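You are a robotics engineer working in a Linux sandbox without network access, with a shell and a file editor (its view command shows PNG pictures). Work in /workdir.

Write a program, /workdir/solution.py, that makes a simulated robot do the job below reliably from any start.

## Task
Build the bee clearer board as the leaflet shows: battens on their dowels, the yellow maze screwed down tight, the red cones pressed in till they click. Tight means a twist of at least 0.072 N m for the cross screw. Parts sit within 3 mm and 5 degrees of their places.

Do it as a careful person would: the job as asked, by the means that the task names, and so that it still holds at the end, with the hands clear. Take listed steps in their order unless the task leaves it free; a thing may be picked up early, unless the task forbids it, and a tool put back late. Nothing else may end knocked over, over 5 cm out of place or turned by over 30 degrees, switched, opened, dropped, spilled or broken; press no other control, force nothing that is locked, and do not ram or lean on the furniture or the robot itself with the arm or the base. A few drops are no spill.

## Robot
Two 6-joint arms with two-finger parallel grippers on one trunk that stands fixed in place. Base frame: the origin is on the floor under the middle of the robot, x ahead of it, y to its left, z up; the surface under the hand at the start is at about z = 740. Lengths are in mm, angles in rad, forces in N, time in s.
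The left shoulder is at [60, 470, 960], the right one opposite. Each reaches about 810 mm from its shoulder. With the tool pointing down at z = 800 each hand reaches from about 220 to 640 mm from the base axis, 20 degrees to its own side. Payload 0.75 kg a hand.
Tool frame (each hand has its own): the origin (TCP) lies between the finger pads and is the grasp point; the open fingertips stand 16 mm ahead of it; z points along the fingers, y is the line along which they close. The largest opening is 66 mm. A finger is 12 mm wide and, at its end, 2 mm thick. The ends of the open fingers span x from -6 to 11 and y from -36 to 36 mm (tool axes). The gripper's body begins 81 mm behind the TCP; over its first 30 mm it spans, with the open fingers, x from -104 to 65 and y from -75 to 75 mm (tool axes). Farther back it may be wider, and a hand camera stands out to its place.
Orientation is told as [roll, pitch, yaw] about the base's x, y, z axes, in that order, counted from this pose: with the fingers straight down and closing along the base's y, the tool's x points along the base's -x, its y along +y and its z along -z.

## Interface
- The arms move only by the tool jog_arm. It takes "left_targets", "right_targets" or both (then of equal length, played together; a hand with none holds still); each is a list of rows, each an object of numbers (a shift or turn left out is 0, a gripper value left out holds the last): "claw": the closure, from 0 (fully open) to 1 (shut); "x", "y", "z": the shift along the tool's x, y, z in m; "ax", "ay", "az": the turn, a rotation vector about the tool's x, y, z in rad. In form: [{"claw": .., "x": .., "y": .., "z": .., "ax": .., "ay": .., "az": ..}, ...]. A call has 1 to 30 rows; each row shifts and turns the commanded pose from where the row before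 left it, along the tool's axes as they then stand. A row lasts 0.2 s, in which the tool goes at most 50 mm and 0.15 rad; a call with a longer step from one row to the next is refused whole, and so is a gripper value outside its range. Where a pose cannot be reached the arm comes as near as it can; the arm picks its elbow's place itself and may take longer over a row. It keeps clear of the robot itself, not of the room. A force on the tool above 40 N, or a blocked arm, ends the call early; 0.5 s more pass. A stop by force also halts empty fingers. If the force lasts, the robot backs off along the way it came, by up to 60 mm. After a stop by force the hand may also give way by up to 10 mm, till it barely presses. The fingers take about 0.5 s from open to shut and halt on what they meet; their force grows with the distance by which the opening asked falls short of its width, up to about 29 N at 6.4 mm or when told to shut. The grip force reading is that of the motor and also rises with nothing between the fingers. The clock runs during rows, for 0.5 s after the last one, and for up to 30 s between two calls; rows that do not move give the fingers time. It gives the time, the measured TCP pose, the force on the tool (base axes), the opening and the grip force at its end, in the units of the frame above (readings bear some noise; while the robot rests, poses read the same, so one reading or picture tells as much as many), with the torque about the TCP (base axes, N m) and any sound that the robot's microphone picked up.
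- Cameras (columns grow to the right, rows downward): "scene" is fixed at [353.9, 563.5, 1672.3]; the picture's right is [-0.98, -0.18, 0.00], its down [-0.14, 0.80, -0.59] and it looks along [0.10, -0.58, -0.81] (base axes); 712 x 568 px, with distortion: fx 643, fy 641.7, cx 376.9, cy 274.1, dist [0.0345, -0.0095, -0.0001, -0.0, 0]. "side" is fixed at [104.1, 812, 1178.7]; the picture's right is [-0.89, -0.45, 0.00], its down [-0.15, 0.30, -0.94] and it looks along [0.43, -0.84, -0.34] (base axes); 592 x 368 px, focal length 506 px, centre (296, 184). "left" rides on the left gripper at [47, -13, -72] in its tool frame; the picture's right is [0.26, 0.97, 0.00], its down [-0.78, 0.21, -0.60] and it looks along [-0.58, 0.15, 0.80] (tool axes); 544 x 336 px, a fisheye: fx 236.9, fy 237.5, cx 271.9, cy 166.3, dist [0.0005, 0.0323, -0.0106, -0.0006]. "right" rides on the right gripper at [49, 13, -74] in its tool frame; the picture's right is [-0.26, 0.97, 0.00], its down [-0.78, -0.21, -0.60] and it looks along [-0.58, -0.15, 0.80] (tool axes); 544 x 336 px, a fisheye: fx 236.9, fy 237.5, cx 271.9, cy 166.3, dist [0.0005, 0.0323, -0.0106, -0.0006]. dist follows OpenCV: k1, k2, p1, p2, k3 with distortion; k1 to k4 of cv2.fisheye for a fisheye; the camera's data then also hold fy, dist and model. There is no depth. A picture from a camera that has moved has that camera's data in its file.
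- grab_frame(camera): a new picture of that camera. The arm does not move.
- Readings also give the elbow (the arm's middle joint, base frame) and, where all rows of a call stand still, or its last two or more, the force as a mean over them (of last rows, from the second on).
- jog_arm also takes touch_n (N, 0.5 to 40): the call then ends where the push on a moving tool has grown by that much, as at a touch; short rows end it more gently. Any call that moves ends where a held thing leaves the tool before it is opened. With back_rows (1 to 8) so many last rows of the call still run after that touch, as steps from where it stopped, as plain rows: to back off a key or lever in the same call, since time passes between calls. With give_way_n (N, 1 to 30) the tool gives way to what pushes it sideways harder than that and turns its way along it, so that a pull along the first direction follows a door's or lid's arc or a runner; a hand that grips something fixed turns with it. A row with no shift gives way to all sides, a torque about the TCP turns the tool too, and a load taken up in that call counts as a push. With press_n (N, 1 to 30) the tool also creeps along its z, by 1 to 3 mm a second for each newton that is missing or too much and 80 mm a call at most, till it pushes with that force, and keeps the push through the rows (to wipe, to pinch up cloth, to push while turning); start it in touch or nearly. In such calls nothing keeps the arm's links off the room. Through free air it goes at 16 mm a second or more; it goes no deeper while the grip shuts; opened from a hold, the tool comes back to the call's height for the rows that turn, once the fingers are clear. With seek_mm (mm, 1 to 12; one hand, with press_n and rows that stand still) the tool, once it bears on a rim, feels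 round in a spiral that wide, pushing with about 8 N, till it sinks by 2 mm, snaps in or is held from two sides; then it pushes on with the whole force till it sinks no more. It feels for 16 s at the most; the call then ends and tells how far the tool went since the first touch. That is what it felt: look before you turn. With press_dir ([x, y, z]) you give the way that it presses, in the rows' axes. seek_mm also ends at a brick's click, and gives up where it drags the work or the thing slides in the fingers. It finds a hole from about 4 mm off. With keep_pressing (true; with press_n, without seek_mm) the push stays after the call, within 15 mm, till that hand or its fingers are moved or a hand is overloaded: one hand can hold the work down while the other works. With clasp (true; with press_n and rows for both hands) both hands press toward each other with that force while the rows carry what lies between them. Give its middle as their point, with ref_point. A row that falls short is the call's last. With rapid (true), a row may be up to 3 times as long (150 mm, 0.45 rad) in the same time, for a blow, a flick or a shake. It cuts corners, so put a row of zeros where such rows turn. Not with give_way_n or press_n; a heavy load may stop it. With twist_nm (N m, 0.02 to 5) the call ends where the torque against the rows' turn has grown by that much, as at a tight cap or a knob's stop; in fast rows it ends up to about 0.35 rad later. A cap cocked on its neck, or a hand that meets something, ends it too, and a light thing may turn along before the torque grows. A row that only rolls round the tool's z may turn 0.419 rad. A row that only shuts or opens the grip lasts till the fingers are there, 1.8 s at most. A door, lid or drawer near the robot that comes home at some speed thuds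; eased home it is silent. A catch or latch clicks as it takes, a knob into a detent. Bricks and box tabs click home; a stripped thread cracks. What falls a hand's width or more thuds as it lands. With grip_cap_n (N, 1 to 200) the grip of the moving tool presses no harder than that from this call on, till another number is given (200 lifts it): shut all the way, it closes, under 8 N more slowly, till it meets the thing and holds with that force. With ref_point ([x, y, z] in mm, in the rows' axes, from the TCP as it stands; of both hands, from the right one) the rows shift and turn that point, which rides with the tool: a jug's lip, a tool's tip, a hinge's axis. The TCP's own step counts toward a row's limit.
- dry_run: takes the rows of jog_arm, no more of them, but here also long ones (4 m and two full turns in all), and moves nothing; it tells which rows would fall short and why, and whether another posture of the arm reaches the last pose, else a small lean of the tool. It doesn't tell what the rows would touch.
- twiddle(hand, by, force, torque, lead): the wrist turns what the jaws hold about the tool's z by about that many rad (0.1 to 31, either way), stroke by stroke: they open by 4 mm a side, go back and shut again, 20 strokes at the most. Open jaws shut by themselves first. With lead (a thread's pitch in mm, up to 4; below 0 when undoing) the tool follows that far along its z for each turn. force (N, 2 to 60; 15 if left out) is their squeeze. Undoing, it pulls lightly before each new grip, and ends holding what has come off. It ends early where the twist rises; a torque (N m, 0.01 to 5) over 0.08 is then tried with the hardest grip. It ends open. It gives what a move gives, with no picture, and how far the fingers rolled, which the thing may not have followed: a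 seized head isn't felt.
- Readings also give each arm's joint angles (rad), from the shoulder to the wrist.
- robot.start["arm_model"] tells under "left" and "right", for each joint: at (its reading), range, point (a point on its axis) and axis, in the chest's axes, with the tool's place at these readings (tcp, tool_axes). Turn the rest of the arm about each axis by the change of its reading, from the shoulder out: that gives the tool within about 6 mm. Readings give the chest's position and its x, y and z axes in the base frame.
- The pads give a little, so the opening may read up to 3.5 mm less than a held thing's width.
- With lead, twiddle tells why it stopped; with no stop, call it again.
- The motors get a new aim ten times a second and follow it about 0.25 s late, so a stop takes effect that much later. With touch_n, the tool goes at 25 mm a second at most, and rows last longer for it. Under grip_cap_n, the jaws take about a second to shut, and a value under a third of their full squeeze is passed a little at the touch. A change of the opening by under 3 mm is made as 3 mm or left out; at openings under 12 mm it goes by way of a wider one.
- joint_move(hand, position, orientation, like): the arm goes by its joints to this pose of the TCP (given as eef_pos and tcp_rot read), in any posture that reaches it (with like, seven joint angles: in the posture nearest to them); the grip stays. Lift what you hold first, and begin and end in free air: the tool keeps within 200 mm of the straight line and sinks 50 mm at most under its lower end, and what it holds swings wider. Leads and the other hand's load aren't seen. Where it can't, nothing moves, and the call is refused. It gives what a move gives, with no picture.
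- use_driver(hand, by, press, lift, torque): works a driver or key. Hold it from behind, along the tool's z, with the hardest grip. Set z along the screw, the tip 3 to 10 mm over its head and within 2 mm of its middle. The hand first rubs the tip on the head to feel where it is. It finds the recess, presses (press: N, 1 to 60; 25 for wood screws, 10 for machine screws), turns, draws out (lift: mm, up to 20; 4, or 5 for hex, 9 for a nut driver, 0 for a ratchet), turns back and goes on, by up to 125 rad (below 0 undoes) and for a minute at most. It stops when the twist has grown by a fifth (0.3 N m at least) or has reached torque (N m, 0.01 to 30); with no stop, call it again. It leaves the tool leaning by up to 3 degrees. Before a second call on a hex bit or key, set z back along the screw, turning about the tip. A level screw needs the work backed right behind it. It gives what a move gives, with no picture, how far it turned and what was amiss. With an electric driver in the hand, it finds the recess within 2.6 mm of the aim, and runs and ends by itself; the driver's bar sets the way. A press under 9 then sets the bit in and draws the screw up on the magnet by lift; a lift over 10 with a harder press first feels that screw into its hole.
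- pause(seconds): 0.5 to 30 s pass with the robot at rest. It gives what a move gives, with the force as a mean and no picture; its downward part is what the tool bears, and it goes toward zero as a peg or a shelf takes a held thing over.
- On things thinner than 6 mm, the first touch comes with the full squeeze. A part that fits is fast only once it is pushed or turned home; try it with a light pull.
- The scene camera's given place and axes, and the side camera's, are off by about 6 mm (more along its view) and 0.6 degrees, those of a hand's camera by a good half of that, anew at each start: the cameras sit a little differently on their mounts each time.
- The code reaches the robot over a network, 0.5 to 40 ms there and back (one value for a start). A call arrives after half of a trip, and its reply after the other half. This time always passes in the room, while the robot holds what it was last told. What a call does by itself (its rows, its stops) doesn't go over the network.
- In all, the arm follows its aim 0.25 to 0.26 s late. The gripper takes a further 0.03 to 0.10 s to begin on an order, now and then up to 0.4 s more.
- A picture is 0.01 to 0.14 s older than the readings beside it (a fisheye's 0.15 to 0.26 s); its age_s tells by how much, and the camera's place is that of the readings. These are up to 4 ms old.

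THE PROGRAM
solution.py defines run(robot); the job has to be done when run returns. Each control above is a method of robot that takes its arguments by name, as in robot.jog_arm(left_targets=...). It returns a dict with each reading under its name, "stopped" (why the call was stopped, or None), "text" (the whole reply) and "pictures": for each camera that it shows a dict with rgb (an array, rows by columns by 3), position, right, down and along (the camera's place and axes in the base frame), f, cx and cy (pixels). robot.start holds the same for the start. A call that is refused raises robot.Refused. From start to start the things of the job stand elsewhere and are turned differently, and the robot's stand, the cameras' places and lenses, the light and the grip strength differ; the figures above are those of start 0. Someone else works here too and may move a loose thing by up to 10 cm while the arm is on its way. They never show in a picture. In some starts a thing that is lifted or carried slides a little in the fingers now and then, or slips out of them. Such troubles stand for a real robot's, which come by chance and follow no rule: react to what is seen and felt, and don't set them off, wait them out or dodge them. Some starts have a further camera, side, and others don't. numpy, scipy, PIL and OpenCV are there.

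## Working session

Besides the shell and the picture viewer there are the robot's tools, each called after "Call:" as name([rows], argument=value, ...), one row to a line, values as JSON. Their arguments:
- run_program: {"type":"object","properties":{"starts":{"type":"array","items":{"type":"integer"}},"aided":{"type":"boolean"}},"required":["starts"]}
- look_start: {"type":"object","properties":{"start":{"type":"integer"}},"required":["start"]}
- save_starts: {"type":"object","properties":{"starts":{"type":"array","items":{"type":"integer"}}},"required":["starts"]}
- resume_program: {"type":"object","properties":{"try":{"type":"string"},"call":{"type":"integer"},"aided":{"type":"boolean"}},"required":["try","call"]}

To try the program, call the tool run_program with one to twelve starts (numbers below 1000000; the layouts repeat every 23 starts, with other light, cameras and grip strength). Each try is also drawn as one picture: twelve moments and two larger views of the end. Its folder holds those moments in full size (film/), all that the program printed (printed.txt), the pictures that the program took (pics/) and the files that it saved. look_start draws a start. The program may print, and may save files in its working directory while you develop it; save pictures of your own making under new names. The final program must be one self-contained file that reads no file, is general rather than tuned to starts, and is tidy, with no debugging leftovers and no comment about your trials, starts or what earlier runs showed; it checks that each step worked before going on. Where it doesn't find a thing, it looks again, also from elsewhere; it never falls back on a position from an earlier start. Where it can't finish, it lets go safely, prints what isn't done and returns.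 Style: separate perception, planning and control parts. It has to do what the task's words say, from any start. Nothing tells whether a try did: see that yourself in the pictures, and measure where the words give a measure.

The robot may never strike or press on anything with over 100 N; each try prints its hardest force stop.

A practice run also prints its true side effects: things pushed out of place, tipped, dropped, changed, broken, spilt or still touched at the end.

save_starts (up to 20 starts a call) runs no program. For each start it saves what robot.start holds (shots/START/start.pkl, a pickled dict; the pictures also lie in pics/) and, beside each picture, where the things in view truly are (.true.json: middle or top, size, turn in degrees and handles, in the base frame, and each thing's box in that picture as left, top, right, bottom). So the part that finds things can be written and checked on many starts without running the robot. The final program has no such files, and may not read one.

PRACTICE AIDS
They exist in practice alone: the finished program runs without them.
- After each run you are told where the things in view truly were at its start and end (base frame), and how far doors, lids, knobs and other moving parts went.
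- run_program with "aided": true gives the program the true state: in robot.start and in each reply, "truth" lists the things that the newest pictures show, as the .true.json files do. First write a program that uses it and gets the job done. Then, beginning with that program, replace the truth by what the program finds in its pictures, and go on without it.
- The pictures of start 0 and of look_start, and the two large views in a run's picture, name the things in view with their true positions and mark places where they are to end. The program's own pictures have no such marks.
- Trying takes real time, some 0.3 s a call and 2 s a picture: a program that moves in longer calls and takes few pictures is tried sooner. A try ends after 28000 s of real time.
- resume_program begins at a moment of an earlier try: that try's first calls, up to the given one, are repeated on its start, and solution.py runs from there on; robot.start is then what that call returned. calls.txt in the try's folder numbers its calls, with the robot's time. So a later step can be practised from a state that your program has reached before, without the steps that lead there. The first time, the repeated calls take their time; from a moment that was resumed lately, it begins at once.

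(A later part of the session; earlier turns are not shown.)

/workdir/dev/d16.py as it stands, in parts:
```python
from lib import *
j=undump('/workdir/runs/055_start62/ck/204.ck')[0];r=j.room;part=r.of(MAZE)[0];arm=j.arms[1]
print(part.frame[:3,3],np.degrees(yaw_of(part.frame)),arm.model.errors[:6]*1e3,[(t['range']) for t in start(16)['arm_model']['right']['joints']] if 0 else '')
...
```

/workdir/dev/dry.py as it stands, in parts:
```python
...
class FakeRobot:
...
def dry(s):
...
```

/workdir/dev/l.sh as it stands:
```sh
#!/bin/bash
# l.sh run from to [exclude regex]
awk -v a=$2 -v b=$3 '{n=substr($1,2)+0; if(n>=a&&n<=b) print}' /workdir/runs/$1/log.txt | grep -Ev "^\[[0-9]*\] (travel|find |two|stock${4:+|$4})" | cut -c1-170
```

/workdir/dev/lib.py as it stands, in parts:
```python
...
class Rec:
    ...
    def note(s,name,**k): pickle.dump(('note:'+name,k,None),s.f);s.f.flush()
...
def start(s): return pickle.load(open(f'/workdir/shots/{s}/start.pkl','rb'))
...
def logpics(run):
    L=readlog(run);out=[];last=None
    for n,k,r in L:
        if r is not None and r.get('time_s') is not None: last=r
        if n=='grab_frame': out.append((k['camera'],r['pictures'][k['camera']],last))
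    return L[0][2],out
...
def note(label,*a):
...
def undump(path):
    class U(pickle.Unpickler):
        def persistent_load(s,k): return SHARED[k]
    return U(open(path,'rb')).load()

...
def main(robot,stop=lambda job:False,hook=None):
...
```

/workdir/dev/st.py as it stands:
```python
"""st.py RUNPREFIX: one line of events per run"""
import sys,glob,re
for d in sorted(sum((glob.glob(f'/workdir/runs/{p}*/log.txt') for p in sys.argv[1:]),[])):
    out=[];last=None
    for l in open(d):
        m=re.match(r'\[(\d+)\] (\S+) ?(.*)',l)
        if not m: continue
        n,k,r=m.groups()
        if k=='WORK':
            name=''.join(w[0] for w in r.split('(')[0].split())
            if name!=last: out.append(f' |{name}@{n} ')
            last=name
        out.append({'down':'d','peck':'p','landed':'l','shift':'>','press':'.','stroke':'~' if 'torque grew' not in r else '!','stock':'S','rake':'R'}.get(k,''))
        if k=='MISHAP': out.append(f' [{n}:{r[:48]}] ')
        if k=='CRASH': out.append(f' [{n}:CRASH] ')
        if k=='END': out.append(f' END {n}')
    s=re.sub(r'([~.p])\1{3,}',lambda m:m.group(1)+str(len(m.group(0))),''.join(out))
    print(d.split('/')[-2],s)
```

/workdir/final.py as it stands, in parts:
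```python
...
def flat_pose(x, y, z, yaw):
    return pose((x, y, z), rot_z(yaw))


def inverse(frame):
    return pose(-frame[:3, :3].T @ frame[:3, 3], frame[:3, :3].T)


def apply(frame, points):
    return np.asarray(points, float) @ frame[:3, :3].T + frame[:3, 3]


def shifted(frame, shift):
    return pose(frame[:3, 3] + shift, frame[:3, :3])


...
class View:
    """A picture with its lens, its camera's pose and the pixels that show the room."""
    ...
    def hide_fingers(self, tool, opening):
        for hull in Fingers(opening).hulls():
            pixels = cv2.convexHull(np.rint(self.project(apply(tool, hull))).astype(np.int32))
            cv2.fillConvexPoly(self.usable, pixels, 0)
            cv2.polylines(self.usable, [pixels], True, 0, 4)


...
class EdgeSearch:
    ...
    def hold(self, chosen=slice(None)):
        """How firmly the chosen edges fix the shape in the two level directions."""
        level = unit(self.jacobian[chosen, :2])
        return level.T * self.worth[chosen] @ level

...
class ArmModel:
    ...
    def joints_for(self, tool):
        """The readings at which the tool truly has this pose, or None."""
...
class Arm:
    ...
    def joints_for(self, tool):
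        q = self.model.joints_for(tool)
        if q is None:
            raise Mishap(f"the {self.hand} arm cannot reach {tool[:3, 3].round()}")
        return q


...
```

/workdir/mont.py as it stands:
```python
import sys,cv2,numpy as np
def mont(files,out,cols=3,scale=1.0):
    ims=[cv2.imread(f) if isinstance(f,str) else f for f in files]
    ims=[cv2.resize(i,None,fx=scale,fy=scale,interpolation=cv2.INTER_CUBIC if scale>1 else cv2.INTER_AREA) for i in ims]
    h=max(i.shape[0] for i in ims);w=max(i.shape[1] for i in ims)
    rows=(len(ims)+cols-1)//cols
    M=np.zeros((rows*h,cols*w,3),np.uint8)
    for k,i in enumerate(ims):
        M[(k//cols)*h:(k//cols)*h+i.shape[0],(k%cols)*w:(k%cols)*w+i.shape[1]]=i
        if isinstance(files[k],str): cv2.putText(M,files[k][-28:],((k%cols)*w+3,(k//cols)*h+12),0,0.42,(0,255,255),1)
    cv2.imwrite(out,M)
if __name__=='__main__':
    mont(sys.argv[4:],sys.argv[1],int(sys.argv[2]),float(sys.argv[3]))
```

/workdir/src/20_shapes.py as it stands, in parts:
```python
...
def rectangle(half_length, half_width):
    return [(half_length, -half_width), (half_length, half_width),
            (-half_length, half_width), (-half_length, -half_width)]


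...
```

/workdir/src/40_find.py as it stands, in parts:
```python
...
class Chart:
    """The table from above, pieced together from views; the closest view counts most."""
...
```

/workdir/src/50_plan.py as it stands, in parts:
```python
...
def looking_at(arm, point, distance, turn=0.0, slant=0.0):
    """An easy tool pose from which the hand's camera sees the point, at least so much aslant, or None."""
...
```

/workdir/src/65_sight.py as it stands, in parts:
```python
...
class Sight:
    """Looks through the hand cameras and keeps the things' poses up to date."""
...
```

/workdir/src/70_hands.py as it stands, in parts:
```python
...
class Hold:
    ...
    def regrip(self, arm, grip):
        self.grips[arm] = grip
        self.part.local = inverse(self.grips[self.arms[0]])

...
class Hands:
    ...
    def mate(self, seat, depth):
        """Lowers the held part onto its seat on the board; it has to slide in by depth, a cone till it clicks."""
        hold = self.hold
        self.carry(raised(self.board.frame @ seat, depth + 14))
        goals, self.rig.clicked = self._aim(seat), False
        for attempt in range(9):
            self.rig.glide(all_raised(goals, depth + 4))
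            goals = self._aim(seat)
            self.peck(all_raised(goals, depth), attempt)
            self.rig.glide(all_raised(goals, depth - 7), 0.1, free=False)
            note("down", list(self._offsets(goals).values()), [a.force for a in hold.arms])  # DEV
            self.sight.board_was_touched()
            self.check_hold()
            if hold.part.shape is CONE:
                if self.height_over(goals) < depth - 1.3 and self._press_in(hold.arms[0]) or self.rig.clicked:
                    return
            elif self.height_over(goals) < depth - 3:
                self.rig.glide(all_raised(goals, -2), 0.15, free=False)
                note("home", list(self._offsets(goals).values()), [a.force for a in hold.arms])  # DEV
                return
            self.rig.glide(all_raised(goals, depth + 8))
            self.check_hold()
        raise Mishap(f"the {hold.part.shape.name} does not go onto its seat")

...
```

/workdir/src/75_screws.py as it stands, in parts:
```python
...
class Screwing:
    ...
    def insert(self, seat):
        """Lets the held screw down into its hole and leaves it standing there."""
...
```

```bash
cd /workdir && python dev/st.py 056; dev/l.sh 056_start62 204 345 "board|CK" | cut -c1-120 | head -40; grep -o "maze ([0-9. -]*)" runs/056_start62/log.txt | uniq | tr '\n' ' '
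```

```text
056_start62 S |m@227 RSSpdpdpdpdpd END 344
[227] WORK maze (739.6 -464.2 739.3)
[227] rake 8.40
[229] maze #12 0.99 195 w0.98 (0.3 0.5 1.7 -0.5 0.4 -5.2)
[278] WORK maze (696.2 -478.9 739.5)
[278] fit right 3.82 29.97
[280] maze #39 1.00 195 w0.99 (1.2 -1.2 2.0 -1.6 -3.2 3.2)
[283] reached (-0.0 -0.1 0.8 2.0 -2.5 -0.1)
[284] shut 54.90 28.60
[288] maze #40 1.00 177 w0.99 (0.2 0.5 0.9 -3.7 -5.3 -1.1)
[290] maze #42 1.00 177 w0.99 (-0.0 0.0 -0.0 -0.8 0.1 -0.0)
[295] peck (0.2 -0.0 0.0 0.2 0.1 0.0) (0.5 0.5 0.7 0.6 0.5 0.9)
[296] down (1.2 0.7 7.6 1.0 0.7 7.8) (0.7 3.4 12.2)
[299] maze #44 1.00 177 w0.99 (0.0 -0.0 0.0 -2.4 -0.0 0.1)
[304] peck (-0.0 0.2 0.0 0.0 0.2 0.0) (1.3 1.6 1.3 1.4 1.6 1.0)
[305] down (1.8 0.7 7.6 1.6 0.7 7.7) (-0.5 1.0 11.3)
[308] maze #46 1.00 177 w0.99 (-0.0 -0.0 0.0 -2.9 2.8 0.2)
[315] peck (-0.4 0.1 0.0 -0.6 0.1 0.0) (1.0 1.2 0.7 1.0 1.2 1.1)
[316] down (2.1 1.2 7.7 2.4 1.2 7.9) (1.4 2.8 13.1)
[319] maze #48 1.00 177 w0.99 (0.0 -0.0 0.0 0.7 1.9 0.3)
[326] peck (0.4 -0.0 0.0 0.4 -0.0 0.0) (0.2 0.0 0.6 0.3 0.0 0.8)
[327] down (0.8 0.5 7.6 0.7 0.5 7.8) (-0.2 -0.3 9.3)
[330] maze #50 1.00 177 w0.99 (-0.0 0.0 0.0 -0.5 -1.1 -0.1)
[337] peck (-0.4 -0.7 0.0 -0.7 -0.7 0.0) (0.1 -0.1 0.6 -0.3 -0.1 0.9)
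[338] down (-0.7 -1.4 0.2 -0.8 -1.4 0.7) (-1.6 -1.5 3.0)
[339] home (-0.5 -1.3 -0.1 -0.5 -1.3 0.3) (-2.5 -3.7 5.5)
[343] maze #53 0.99 84 w0.95 (0.3 0.2 -0.4 0.7 -3.5 1.4)
[343] sits maze (0.2 0.4)
[344] END t=588 cpu=42 wall=217
maze (739.6 -464.2) maze (739.6 -464.2 739.3) maze (697.2 -477.9) maze (696.2 -478.9) maze (696.2 -478.9 739.5) maze (0.2 0.4) 
```

```bash
cd /workdir && grep -E "stock|find " runs/056_start62/log.txt | awk '{n=substr($1,2)+0; if(n>230) print}' | cut -c1-100 | head -40; python mont.py v/a.png 3 1.1 runs/056_start62/v/*stock.jpg; sed -i 's/for attempt in range(9):/for attempt in range(12):/' src/70_hands.py; cat > solution.py <<'E'
import sys
sys.path.insert(0,'/workdir/dev')
import lib
def stop(job):
    return job.mishaps>1 or sum(p.seat is not None for p in job.room.of(lib.SCREW))>N[0]
N=[0]
def hook(job): N[0]=sum(p.seat is not None for p in job.room.of(lib.SCREW))
def run(robot):
    lib.main(robot,stop=stop,hook=hook)
E
```

```text
[256] find maze 0.61 (698.0 -481.0) 0.91
[256] find cone 0.47 (512.0 -568.0) 0.99
[256] find cone 0.42 (296.0 -559.0) 0.97
[256] find cone 0.36 (545.0 317.0) 0.91
[256] find cone 0.22 (761.0 638.0) 0.00
[256] stock #25 248.00 -616.00 board (385.8 -124.7) long  (480.8 -124.8) long  (290.8 -124.7) short 
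[278] find maze 0.52 (695.0 -478.0) 0.86
[278] find cone 0.45 (515.0 -559.0) 0.98
[278] find cone 0.44 (545.0 317.0) 0.97
[278] find cone 0.39 (296.0 -556.0) 0.96
[278] find cone 0.36 (320.0 350.0) 0.99
[278] stock #38 248.00 -616.00 board (386.3 -123.9) long  (481.3 -124.2) long  (291.3 -123.6) short 
```

View /workdir/v/a.png

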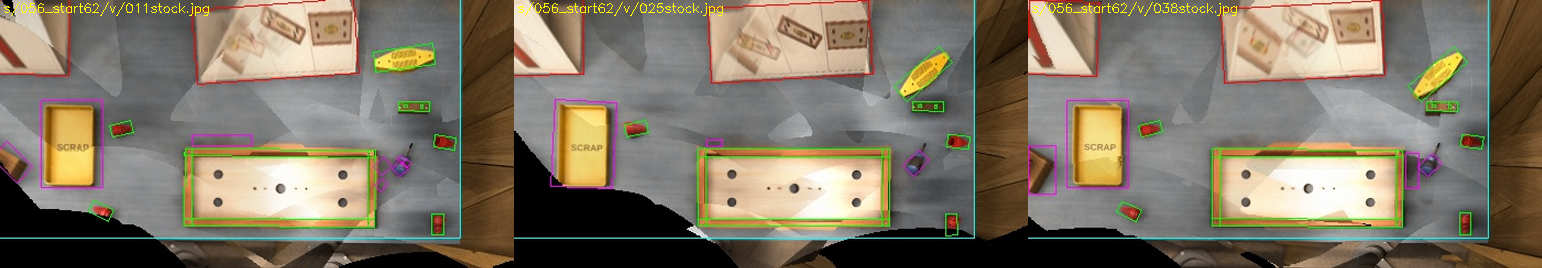

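Call:
resume_program(try="runs/055_start56", call=286)

```text
start 56: the program ran to its end; ended at 541 s after 27 calls; force stops 0; side effects: none; picture: runs/057_start56/film.png
truly, at the start (base frame, mm): clearer board middle [528.0, -138.0, 753.0], turned -90.0 degrees; long batten middle [305.0, -205.0, 749.0], turned -91.0 degrees; short batten middle [510.0, 170.0, 749.0], turned -8.0 degrees; long batten middle [374.0, -87.0, 749.0], turned -90.0 degrees; short batten middle [492.0, 281.0, 749.0], turned -153.0 degrees; escape maze middle [695.0, -452.0, 745.0], turned -78.0 degrees; escape cone middle [339.0, 261.0, 752.0], turned -65.0 degrees; escape cone middle [314.0, 116.0, 752.0], turned 95.0 degrees; escape cone middle [291.0, -570.0, 752.0], turned 146.0 degrees; escape cone middle [390.0, -564.0, 752.0], turned -62.0 degrees; cross screw middle [617.0, -458.0, 754.0], turned -90.0 degrees; cross screw middle [617.0, -502.0, 754.0], turned -90.0 degrees; stubby screwdriver middle [467.0, -449.0, 756.0], turned 13.0 degrees
truly, at the end (base frame, mm): clearer board middle [398.0, -118.0, 753.0], turned -91.0 degrees; long batten middle [493.0, -119.0, 758.0], turned -91.0 degrees; short batten middle [401.0, 132.0, 758.0], turned -1.0 degrees; long batten middle [303.0, -117.0, 758.0], turned -91.0 degrees; short batten middle [395.0, -368.0, 758.0], turned -1.0 degrees; escape maze middle [398.0, -118.0, 754.0], turned 89.0 degrees; escape cone middle [339.0, 261.0, 752.0], turned -65.0 degrees; escape cone middle [305.0, 182.0, 766.0], turned -58.0 degrees; escape cone middle [291.0, -570.0, 752.0], turned 146.0 degrees; escape cone middle [390.0, -564.0, 752.0], turned -62.0 degrees; cross screw middle [398.0, -188.0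, 758.0], turned -106.0 degrees; cross screw middle [399.0, -48.0, 758.0], turned -55.0 degrees; wing nut middle [426.0, 635.0, 862.0], turned -30.0 degrees; scrap tray middle [495.0, 450.0, 751.0], turned -90.0 degrees; roof board middle [455.0, 685.0, 845.0], turned -30.0 degrees; nest board middle [455.0, 685.0, 829.0], turned -30.0 degrees
stopped
```

```bash
cd /workdir && dev/l.sh 057_start56 286 330 "board|CK" | cut -c1-120; cat > dev/cov.py <<'E'
from lib import *
import dry
cv2.setNumThreads(1)
pic=start(0)['pictures']['left']
arms=list(Job(dry.FakeRobot(start(0))).arms)
j=undump('/workdir/runs/055_start62/ck/204.ck')[0]
for a,b in zip(arms,j.arms): a.model.mount=b.model.mount
def views(board,stations,shift):
    out=[]
    for arm in arms:
        side=np.sign(arm.shoulder[1])
        for x,y,d,turn in stations:
            tool=looking_at(arm,apply(board,(side*(x+shift[0]),y+shift[1],0)),d,turn*(side if MIRROR else 1))
            if tool is None or arm.model.joints_for(tool) is None: continue
            v=View(pic,tool@arm.model.mount);v.hide_fingers(tool,66);out.append(v)
    return out
ims=[]
sets=eval(sys.argv[1]);MIRROR=len(sys.argv)>2
for stations in sets:
  for bx,by in ((527,-192),(643,-78)):
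    for shift in ((0,0),(-50,-50)):
        vs=views(flat_pose(bx,by,749,np.pi/2),stations,shift);ch=Chart(vs,5.0);s=np.sort(ch.sharpness,0)
        im=np.dstack([np.clip(s[-k]*255,0,255) for k in (2,2,1)]).astype(np.uint8)[::-1,::-1].copy()
        P=lambda x,y:(int((640-y)/5),int((900-x)/5));cv2.rectangle(im,P(bx-290,by-480),P(bx+260,by+520),(0,255,0));cv2.putText(im,str(len(vs)),(3,15),0,0.5,(0,255,255));ims.append(im)
mont(ims,'/workdir/v/a.png',4,1.3)
E
python dev/cov.py "[Survey.CLOSE+Survey.WIDE, Survey.CLOSE[:2]+Survey.WIDE, Survey.CLOSE[:2]+Survey.WIDE+[(400,170,250,1.3)], Survey.CLOSE[:2]+Survey.WIDE+[(400,170,250,-1.3)]]" m
```

```text
[286] WORK left screw (621.7 -499.1 759.3)
[286] fit right 0.05 3.94
[288] screw block #1 0.93 76 w0.67 (0.7 2.1 1.3 0.4 -1.1 4.6)
[291] reached (0.6 -0.1 0.4 5.0 -4.1 4.5)
[292] shut 8.10 28.20
[297] maze #3 1.00 95 w0.96 (0.1 0.1 0.1 -1.1 -5.5 -4.5)
[297] screw #4 0.96 17 w0.88 (0.3 0.4 0.0 62.6 -50.1 -0.9)
[305] peck (0.1 -0.7 0.0) (1.2 0.1 -0.1)
[308] peck (-0.3 0.2 0.0) (0.3 0.2 -2.1)
[309] down -4.50 (0.5 0.6 2.3)
[310] down -6.96 (0.4 0.8 1.0)
[311] in #5
[313] END t=541 cpu=3 wall=32
```

View /workdir/v/a.png

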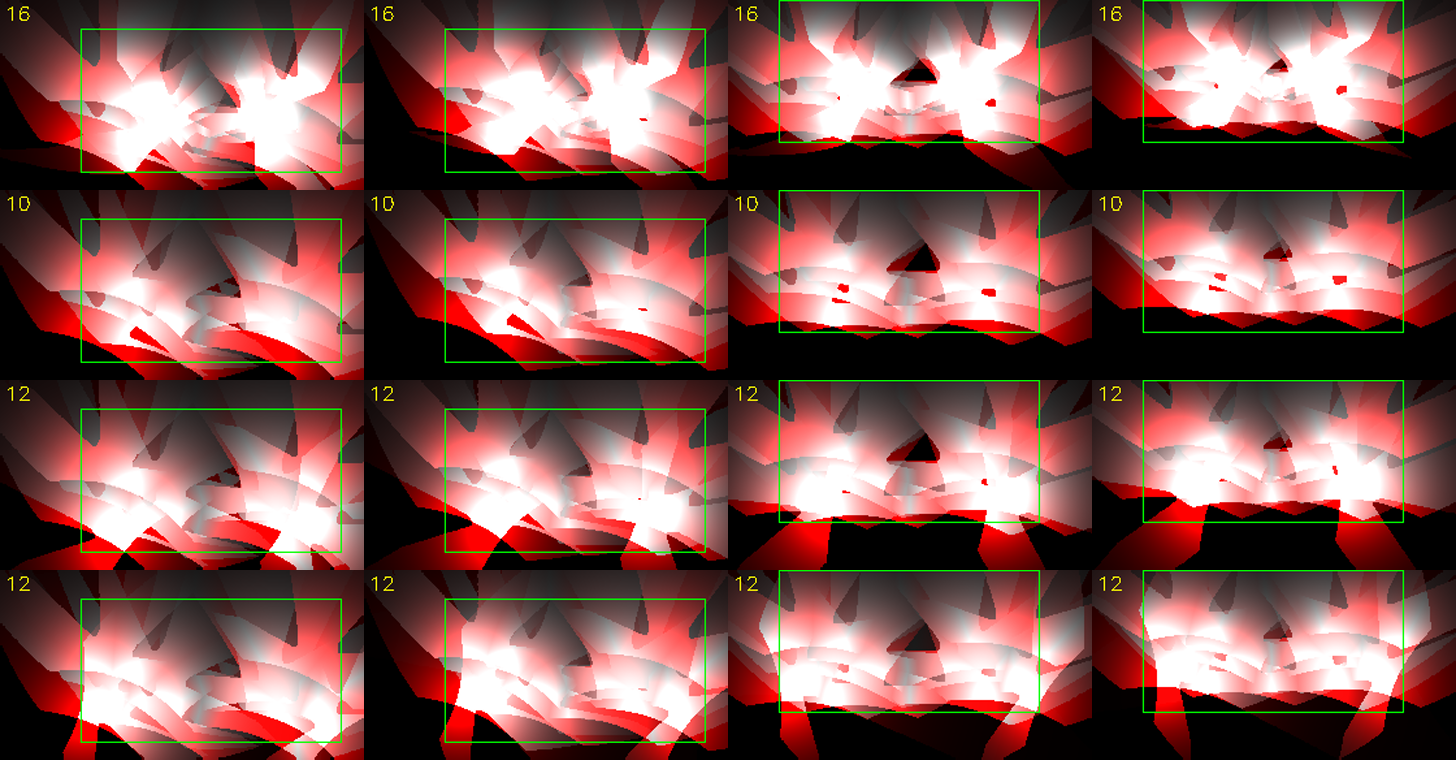

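```bash
cd /workdir && python dev/cov.py "[Survey.CLOSE[:2]+[(150,220,280,0.4), (400,240,280,0), (370,100,270,0), (370,-90,270,0)], Survey.CLOSE[:2]+[(140,240,300,0.3), (420,250,300,-0.4), (370,100,270,0.3), (370,-90,270,0)]]"; cat > solution.py <<'E'
import sys
sys.path.insert(0,'/workdir/dev')
import lib
from lib import *
def stop(job):
    return job.mishaps>1 or sum(p.seat is not None for p in job.room.of(lib.SCREW))>N[0]
N=[0,0]
def hook(job):
    N[0]=sum(p.seat is not None for p in job.room.of(lib.SCREW))
    held=Sight.held
    def wrong(s,arm,view,hold):
        held(s,arm,view,hold)
        if N[1]==0:
            N[1]=1;f=hold.part.frame;tip=apply(f,-16*EZ);d=(tip-view.eye)/(tip-view.eye)[2]*(3.5 if job.place[0,3]<420 else -2.5)
            note('wrong by',d);hold.regrip(arm,inverse(shifted(f,d))@arm.tool)
    Sight.held=wrong
def run(robot):
    lib.main(robot,stop=stop,hook=hook)
E
```

```text
(no output)
```

View /workdir/v/a.png

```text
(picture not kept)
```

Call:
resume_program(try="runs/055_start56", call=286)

```text
start 56: the program ran to its end; ended at 570 s after 51 calls; force stops 0; side effects: none; picture: runs/058_start56/film.png
truly, at the start (base frame, mm): clearer board middle [528.0, -138.0, 753.0], turned -90.0 degrees; long batten middle [305.0, -205.0, 749.0], turned -91.0 degrees; short batten middle [510.0, 170.0, 749.0], turned -8.0 degrees; long batten middle [374.0, -87.0, 749.0], turned -90.0 degrees; short batten middle [492.0, 281.0, 749.0], turned -153.0 degrees; escape maze middle [695.0, -452.0, 745.0], turned -78.0 degrees; escape cone middle [339.0, 261.0, 752.0], turned -65.0 degrees; escape cone middle [314.0, 116.0, 752.0], turned 95.0 degrees; escape cone middle [291.0, -570.0, 752.0], turned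 146.0 degrees; escape cone middle [390.0, -564.0, 752.0], turned -62.0 degrees; cross screw middle [617.0, -458.0, 754.0], turned -90.0 degrees; cross screw middle [617.0, -502.0, 754.0], turned -90.0 degrees; stubby screwdriver middle [467.0, -449.0, 756.0], turned 13.0 degrees
truly, at the end (base frame, mm): clearer board middle [399.0, -118.0, 753.0], turned -91.0 degrees; long batten middle [493.0, -119.0, 758.0], turned -91.0 degrees; short batten middle [401.0, 132.0, 758.0], turned -1.0 degrees; long batten middle [303.0, -117.0, 758.0], turned -91.0 degrees; short batten middle [396.0, -368.0, 758.0], turned -1.0 degrees; escape maze middle [398.0, -118.0, 754.0], turned 89.0 degrees; escape cone middle [339.0, 261.0, 752.0], turned -65.0 degrees; escape cone middle [305.0, 182.0, 766.0], turned -58.0 degrees; escape cone middle [291.0, -570.0, 752.0], turned 146.0 degrees; escape cone middle [390.0, -564.0, 752.0], turned -62.0 degrees; cross screw middle [398.0, -188.0, 758.0], turned -106.0 degrees; cross screw middle [399.0, -48.0, 758.0], turned -30.0 degrees; wing nut middle [426.0, 635.0, 862.0], turned -30.0 degrees; scrap tray middle [495.0, 450.0, 751.0], turned -90.0 degrees; roof board middle [455.0, 685.0, 845.0], turned -30.0 degrees; nest board middle [455.0, 685.0, 829.0], turned -30.0 degrees
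stopped
```

Call:
resume_program(try="runs/055_start54", call=252)

```text
start 54: the program ran to its end; ended at 843 s after 334 calls; force stops 0; side effects: none; picture: runs/059_start54/film.png
truly, at the start (base frame, mm): clearer board middle [602.0, -91.0, 753.0], turned -87.0 degrees; long batten middle [395.0, -59.0, 749.0], turned -92.0 degrees; short batten middle [639.0, 233.0, 749.0], turned -1.0 degrees; long batten middle [447.0, -34.0, 749.0], turned -90.0 degrees; short batten middle [607.0, 273.0, 749.0], turned 0.0 degrees; escape maze middle [561.0, -416.0, 745.0], turned -3.0 degrees; escape cone middle [574.0, 334.0, 752.0], turned 128.0 degrees; escape cone middle [463.0, 347.0, 752.0], turned 142.0 degrees; escape cone middle [518.0, -549.0, 752.0], turned 170.0 degrees; escape cone middle [407.0, -518.0, 752.0], turned -115.0 degrees
truly, at the end (base frame, mm): clearer board middle [445.0, -9.0, 753.0], turned -90.0 degrees; long batten middle [540.0, -9.0, 758.0], turned -90.0 degrees; short batten middle [444.0, -258.0, 758.0], turned 180.0 degrees; long batten middle [349.0, -8.0, 758.0], turned -90.0 degrees; short batten middle [447.0, 241.0, 758.0], turned 0.0 degrees; escape maze middle [445.0, -9.0, 754.0], turned -91.0 degrees; escape cone middle [574.0, 334.0, 752.0], turned 128.0 degrees; escape cone middle [461.0, 344.0, 752.0], turned -178.0 degrees; escape cone middle [518.0, -549.0, 752.0], turned 170.0 degrees; escape cone middle [407.0, -518.0, 752.0], turned -115.0 degrees; cross screw middle [444.0, -79.0, 758.0], turned -127.0 degrees; wing nut middle [526.0, 685.0, 862.0], turned -30.0 degrees; scrap tray middle [595.0, 500.0, 751.0], turned -90.0 degrees; roof board middle [555.0, 735.0, 845.0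], turned -30.0 degrees; nest board middle [555.0, 735.0, 829.0], turned -30.0 degrees; nest board middle [555.0, 735.0, 814.0], turned -30.0 degrees
Mishap: the screw does not go into its hole.
stopped
```

```bash
cd /workdir && dev/l.sh 058_start56 290 430 "board|CK|maze" | cut -c1-120;dev/l.sh 059_start54 256 430 "board|CK|maze" | cut -c1-120
```

```text
[292] reached (-0.5 0.7 0.1 5.2 2.5 4.7)
[293] shut 8.10 28.50
[298] screw #4 0.96 21 w0.88 (-0.1 -1.0 -0.1 5.1 -12.0 -0.6)
[298] wrong by (-1.2 -1.1 3.5)
[300] touch 2.07 (-3.1 -2.7 10.2)
[300] screw #7 0.92 13 w0.80 (-0.1 -0.0 -0.4 -116.7 78.3 0.2)
[309] peck (1.0 0.1 0.0) (0.4 1.0 -0.4)
[317] peck (-0.5 -0.4 0.0) (0.3 0.4 1.2)
[322] peck (0.1 0.2 0.0) (0.7 0.7 -0.5)
[326] screw #10 0.74 17 w0.53 (0.2 -0.1 -0.0 54.6 -33.9 0.2)
[326] screw #11 0.80 18 w0.61 (-2.0 -2.4 3.6 106.5 -77.7 -1.3)
[328] touch -0.26 (0.3 -0.3 7.3)
[328] screw #14 0.92 11 w0.80 (-0.4 -0.1 -0.0 -6.2 -11.8 0.0)
[332] peck (0.1 0.0 0.0) (0.1 0.1 -1.8)
[333] down -6.19 (1.0 1.0 1.2)
[334] down -9.75 (-2.0 -0.9 1.4)
[335] in #15
[337] END t=570 cpu=7 wall=65
[257] reached (0.1 -0.2 0.7 -0.7 -3.2 3.8)
[258] shut 7.90 33.10
[262] screw #4 0.82 19 w0.59 (0.6 -0.8 0.6 -20.5 -30.7 -1.5)
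[262] screw #5 0.81 20 w0.63 (-1.8 0.9 3.5 -8.3 -24.8 2.6)
[262] wrong by (2.2 -1.8 -2.5)
[264] touch -2.66 (-0.3 2.1 2.5)
[264] screw #8 0.74 9 w0.00 (0.7 -0.5 0.0 35.6 57.0 1.1)
[273] peck (0.1 1.6 0.0) (-0.7 0.8 -2.1)
[274] down -3.14 (1.5 3.5 7.0)
[275] down -3.23 (-1.0 -0.6 7.8)
[280] peck (-0.3 -0.2 0.0) (0.4 0.6 -0.5)
[288] peck (-0.8 -1.0 0.0) (-0.0 -1.0 -1.4)
[291] screw #11 0.83 20 w0.59 (-0.5 0.0 -0.2 1.8 14.1 -2.6)
[291] screw #12 0.85 20 w0.60 (-2.8 2.0 2.8 1.7 25.4 -5.4)
[293] touch -3.30 (-1.7 -3.0 4.8)
[293] screw #15 0.79 11 w0.24 (-0.4 0.5 -0.0 -14.4 -0.5 0.0)
[302] peck (-0.5 -1.0 0.0) (-0.5 -0.3 -2.8)
[303] down -3.20 (4.8 6.0 -0.6)
[304] down -3.39 (-2.3 -1.5 6.9)
[309] peck (-0.3 0.2 0.0) (-0.3 0.9 -1.5)
[314] peck (0.3 0.2 0.0) (-0.2 -0.1 -0.8)
[318] screw #18 0.84 20 w0.60 (-0.0 0.1 -0.0 -3.6 1.6 -1.9)
[318] screw #19 0.89 20 w0.64 (-1.7 1.6 3.2 35.5 69.0 -1.3)
[320] touch -3.29 (0.0 0.8 5.0)
[320] screw #22 0.81 10 w0.00 (0.8 -0.4 -0.0 28.0 61.1 0.5)
[329] peck (-0.9 1.0 0.0) (-0.5 1.5 -0.0)
[337] peck (0.5 0.9 0.0) (-0.1 -1.1 -2.0)
[338] down -3.30 (-1.6 -1.7 2.9)
[339] down -3.23 (-3.6 -5.1 7.5)
[347] peck (-0.1 -0.9 0.0) (-0.7 -1.1 -0.6)
[351] screw #25 0.86 20 w0.63 (0.0 0.1 0.0 -1.0 1.1 -0.7)
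[351] screw #26 0.88 21 w0.64 (-1.8 1.5 3.2 33.5 51.5 2.8)
[353] touch -3.29 (1.6 0.9 3.0)
[353] screw #29 0.80 10 w0.00 (0.7 -0.4 -0.0 33.9 56.4 1.8)
[361] peck (0.0 0.4 0.0) (-1.0 -0.3 -1.4)
[364] peck (-0.1 -0.3 0.0) (-0.4 0.2 -1.4)
[372] peck (-0.1 0.5 0.0) (-0.5 -0.1 -3.1)
[373] down -3.12 (3.7 6.1 -1.3)
[374] down -3.12 (-0.2 0.3 6.1)
[377] screw #32 0.86 20 w0.63 (-0.0 0.0 0.0 -2.4 0.3 -1.1)
[377] screw #33 0.91 21 w0.68 (-1.8 1.6 3.2 33.8 59.2 1.2)
[379] touch -3.30 (-3.3 -3.8 4.4)
[379] screw #36 0.81 10 w0.00 (0.7 -0.4 -0.0 33.4 55.8 1.1)
[388] peck (-0.2 -0.7 0.0) (0.4 0.7 -0.8)
[394] peck (0.3 0.1 0.0) (0.0 -0.9 -2.3)
[395] down -3.39 (-1.0 -1.9 4.7)
[396] down -3.44 (-1.6 -1.2 5.9)
[399] peck (-0.1 0.1 0.0) (-0.9 -1.6 -3.0)
[400] down -3.52 (4.1 6.2 -2.1)
[401] down -3.53 (0.5 1.2 5.6)
[404] screw #39 0.87 20 w0.63 (-0.0 0.1 0.0 2.6 3.1 0.4)
[404] screw #40 0.89 21 w0.66 (-1.9 1.6 3.1 36.1 49.6 4.2)
[406] touch -3.27 (-1.5 -2.5 3.4)
[406] screw #43 0.81 10 w0.00 (0.6 -0.4 -0.0 35.0 54.8 0.9)
[415] peck (0.9 0.4 0.0) (1.0 0.5 -1.3)
[423] peck (-0.4 -0.9 0.0) (0.1 -1.4 -1.4)
[428] peck (-0.1 0.0 0.0) (-0.2 0.2 0.5)
```

```bash
cd /workdir && sed -i 's/    WIDE = .*/    WIDE = [(150, 220, 280, 0.4), (400, 240, 280, 0), (370, 100, 270, 0), (370, -90, 270, 0)]/' src/80_survey.py && python - <<'E'
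import cv2,glob,sys
sys.path.insert(0,'/workdir')
from mont import mont
ims=[]
for r,ks in (('059_start54',(4,8,12,15)),('058_start56',(4,7,11,14))):
    for k in ks:
        im=cv2.imread(glob.glob(f'runs/{r}/v/{k:03d}*')[0]);ims.append(cv2.resize(im[85:165,225:305],None,fx=4.6,fy=4.6,interpolation=cv2.INTER_CUBIC))
mont(ims,'v/a.png',4)
E
sed -n 56,184p src/30_fit.py; grep -n "^[A-Z_, ]* = " src/20_shapes.py | head -12
```

```text
class Fit:
    """A shape's pose in one view, its covariance, and how much of the shape was found.

    The support is the share of the expected edges that were found. Of the edges that fix a level
    direction, weakest is the least share that was found and missed the greatest that was not.
    """

    def __init__(self, frame, covariance, search=None, on_edge=None):
        self.frame, self.covariance = frame, covariance
        self.found, self.support, self.weakest, self.missed = 0.0, 0.0, 0.0, 1.0
        if search is not None:
            self.found = search.worth[on_edge].sum()
            self.support = self.found / max(search.worth.sum(), 1)
            shares = np.linalg.inv(search.hold() + 0.5 * np.eye(2))
            self.weakest = np.linalg.eigvals(shares @ search.hold(on_edge)).real.min()
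            self.missed = np.linalg.eigvals(shares @ search.hold(~on_edge)).real.max()

    def good(self, support=0.65, found=30):
        return self.support >= support and self.found >= found


class EdgeSearch:
    """The tone's drops across each visible edge of a shape, within a reach in pixels."""

    LEAST_DROP, EDGE_NOISE = 9.0, 0.55

    def __init__(self, view, shape, frame, others):
        edges = moved_edges(frame, shape.edges(apply(inverse(frame), view.eye)))
        points = edges[:, 0]
        keep = view.sees(points)
        keep[keep] = ~hidden(view.eye, points[keep], others)
        edges, points = edges[keep], points[keep]
        pixels = view.project(points)
        along = (view.project(points + 0.1 * edges[:, 1]) - pixels) / 0.1
        normals = unit(along)[:, ::-1] * (1, -1)
        outward = np.sum(normals * (view.project(points + 0.3 * edges[:, 2]) - pixels), 1)
        normals *= np.sign(outward)[:, None]
        gradient = np.stack([np.sum(normals * (view.project(points + 0.1 * axis) - pixels), 1) / 0.1
                             for axis in np.eye(3)], 1)
        self.view, self.pixels, self.normals, self.tones = view, pixels, normals, edges[:, 3]
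        self.jacobian = np.hstack([gradient, cross(points - frame[:3, 3], gradient)])
        # Samples that crowd into the same pixels must not count as independent.
        self.worth = np.minimum(norm(along) / 4, 1.5)

    def hold(self, chosen=slice(None)):
        """How firmly the chosen edges fix the shape in the two level directions."""
        level = unit(self.jacobian[chosen, :2])
        return level.T * self.worth[chosen] @ level

    def uncertainty(self, covariance):
        """How far, in pixels, most edges may lie from where they are expected."""
        variances = np.sum(self.jacobian @ covariance * self.jacobian, 1)
        return np.sqrt(np.percentile(variances, 85))

    def scan(self, reach):
        steps = np.arange(-reach - 1, reach + 1.01, 0.5)
        across = self.pixels[:, None] + steps[:, None] * self.normals[:, None]
        sideways = self.normals[:, None, ::-1] * (1, -1)
        colours = sum(self.view.sample(across + side * sideways) for side in (-0.8, 0, 0.8)) / 3
        tone = np.einsum("nsc,nc->ns", colours, self.tones)
        self.drops = np.maximum(tone[:, :-4] + tone[:, 1:-3] - tone[:, 3:-1] - tone[:, 4:], 0) / 2
        self.steps = steps[2:-2]

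    def best_guess(self, mean, covariance, blur, rng):
        """The twist that lays most edges on drops, by drawing and narrowing."""
        scores = ndimage.gaussian_filter1d(np.tanh(self.drops / 40), 2 * blur, axis=1)
        scores *= self.worth[:, None]
        scores[:, [0, -1]] = 0
        rows = np.arange(0, len(scores), 1 + len(scores) // 150)
        floor = 1e-4 * covariance
        for _ in range(4):
            twists = rng.multivariate_normal(mean, covariance, 700, check_valid="ignore")
            index = np.rint((twists @ self.jacobian[rows].T - self.steps[0]) * 2).astype(int)
            total = scores[rows, np.clip(index, 0, len(self.steps) - 1)].sum(1)
            best = twists[np.argsort(-total)[:25]]
            mean, covariance = best.mean(0), 1.3 * np.cov(best.T) + floor
        return mean

    def match(self, twist, slack):
        """For each edge the offset of the likeliest drop, and its weight."""
        drops, expected = self.drops, self.jacobian @ twist
        peaks = (drops >= np.roll(drops, 1, 1)) & (drops >= np.roll(drops, -1, 1))
        nearness = np.exp(-0.125 * ((self.steps - expected[:, None]) / slack) ** 2)
        index = np.clip((drops * peaks * nearness).argmax(1), 1, len(self.steps) - 2)
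        before, peak, after = (drops[np.arange(len(index)), index + k] for k in (-1, 0, 1))
        bend = np.minimum(before - 2 * peak + after, -1e-6)
        offsets = self.steps[index] + 0.5 * np.clip(0.5 * (before - after) / bend, -1, 1)
        weights = (peak > self.LEAST_DROP) / (1 + ((offsets - expected) / slack) ** 2) ** 2
        return offsets, weights * self.worth


def fit_shape(view, shape, start, prior, others=(), seed=0):
    """Moves a shape from its start pose, within the prior covariance, onto the view's edges."""
    rng, information = np.random.default_rng(seed), np.linalg.inv(prior)
    frame, doubt, reach, rounds_at_finest = start, prior, None, 0
    while rounds_at_finest < 2:
        search = EdgeSearch(view, shape, frame, others)
        if len(search.pixels) < 6:
            return Fit(start, prior)
        reach = min(2.5 * search.uncertainty(prior), 40) if reach is None else reach / 2.2
        reach = max(np.ceil(reach), 3)
        rounds_at_finest += reach == 3
        search.scan(reach)
        so_far, twist = twist_between(start, frame), np.zeros(6)
        if reach > 4:
            twist = search.best_guess(twist, doubt, reach / 8, rng)
        for slack in (reach / 6 + 0.5, reach / 12 + 0.6, 0.8, 0.8):
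            offsets, weights = search.match(twist, slack)
            weighted = search.jacobian.T * weights / search.EDGE_NOISE ** 2
            covariance = np.linalg.inv(information + weighted @ search.jacobian)
            twist = covariance @ (weighted @ offsets - information @ so_far)
        frame, doubt = nudged(frame, twist), doubt / 5 + covariance
    offsets, weights = search.match(twist, 1.0)
    on_edge = weights > 0.25 * search.worth
    fit = Fit(frame, covariance, search, on_edge)
    fit.search, fit.on_edge, fit.offsets = search, on_edge, offsets - search.jacobian @ twist  # DEV
    return fit


def best_fit(view, shape, starts, prior, others=()):
    """The best of the fits from several start poses."""
    fits = []
    for seed, start in enumerate(starts):
        fits.append(fit_shape(view, shape, start, prior, others, seed))
        if fits[-1].good(0.9, 20) and fits[-1].missed < 0.4:
            break
    return max(fits, key=lambda fit: fit.support ** 2 * np.sqrt(fit.found))


8:TABLE = 740.0
9:PALE = np.array([0.35, 0.25, 0.4])
10:DARK = -PALE
11:ORANGE = np.array([0.9, -0.35, -0.9])
12:LIT = np.array([0.9, 0.0, -0.9])
13:BROWN = np.array([1.0, 0.0, -1.5])
14:YELLOW = np.array([0.46, 0.46, -1.2])
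15:BRIGHT_YELLOW = np.array([0.5, 0.6, -0.5])
16:STEEL = np.array([-0.4, -0.45, 0.9])
17:RED = np.array([0.6, -1.1, 0.0])
112:    HALF, THICK = np.array([260.0, 105.0]), 9.0
113:    DOWEL, DOWEL_HEIGHT = np.array([250.0, 95.0]), 17.0
```

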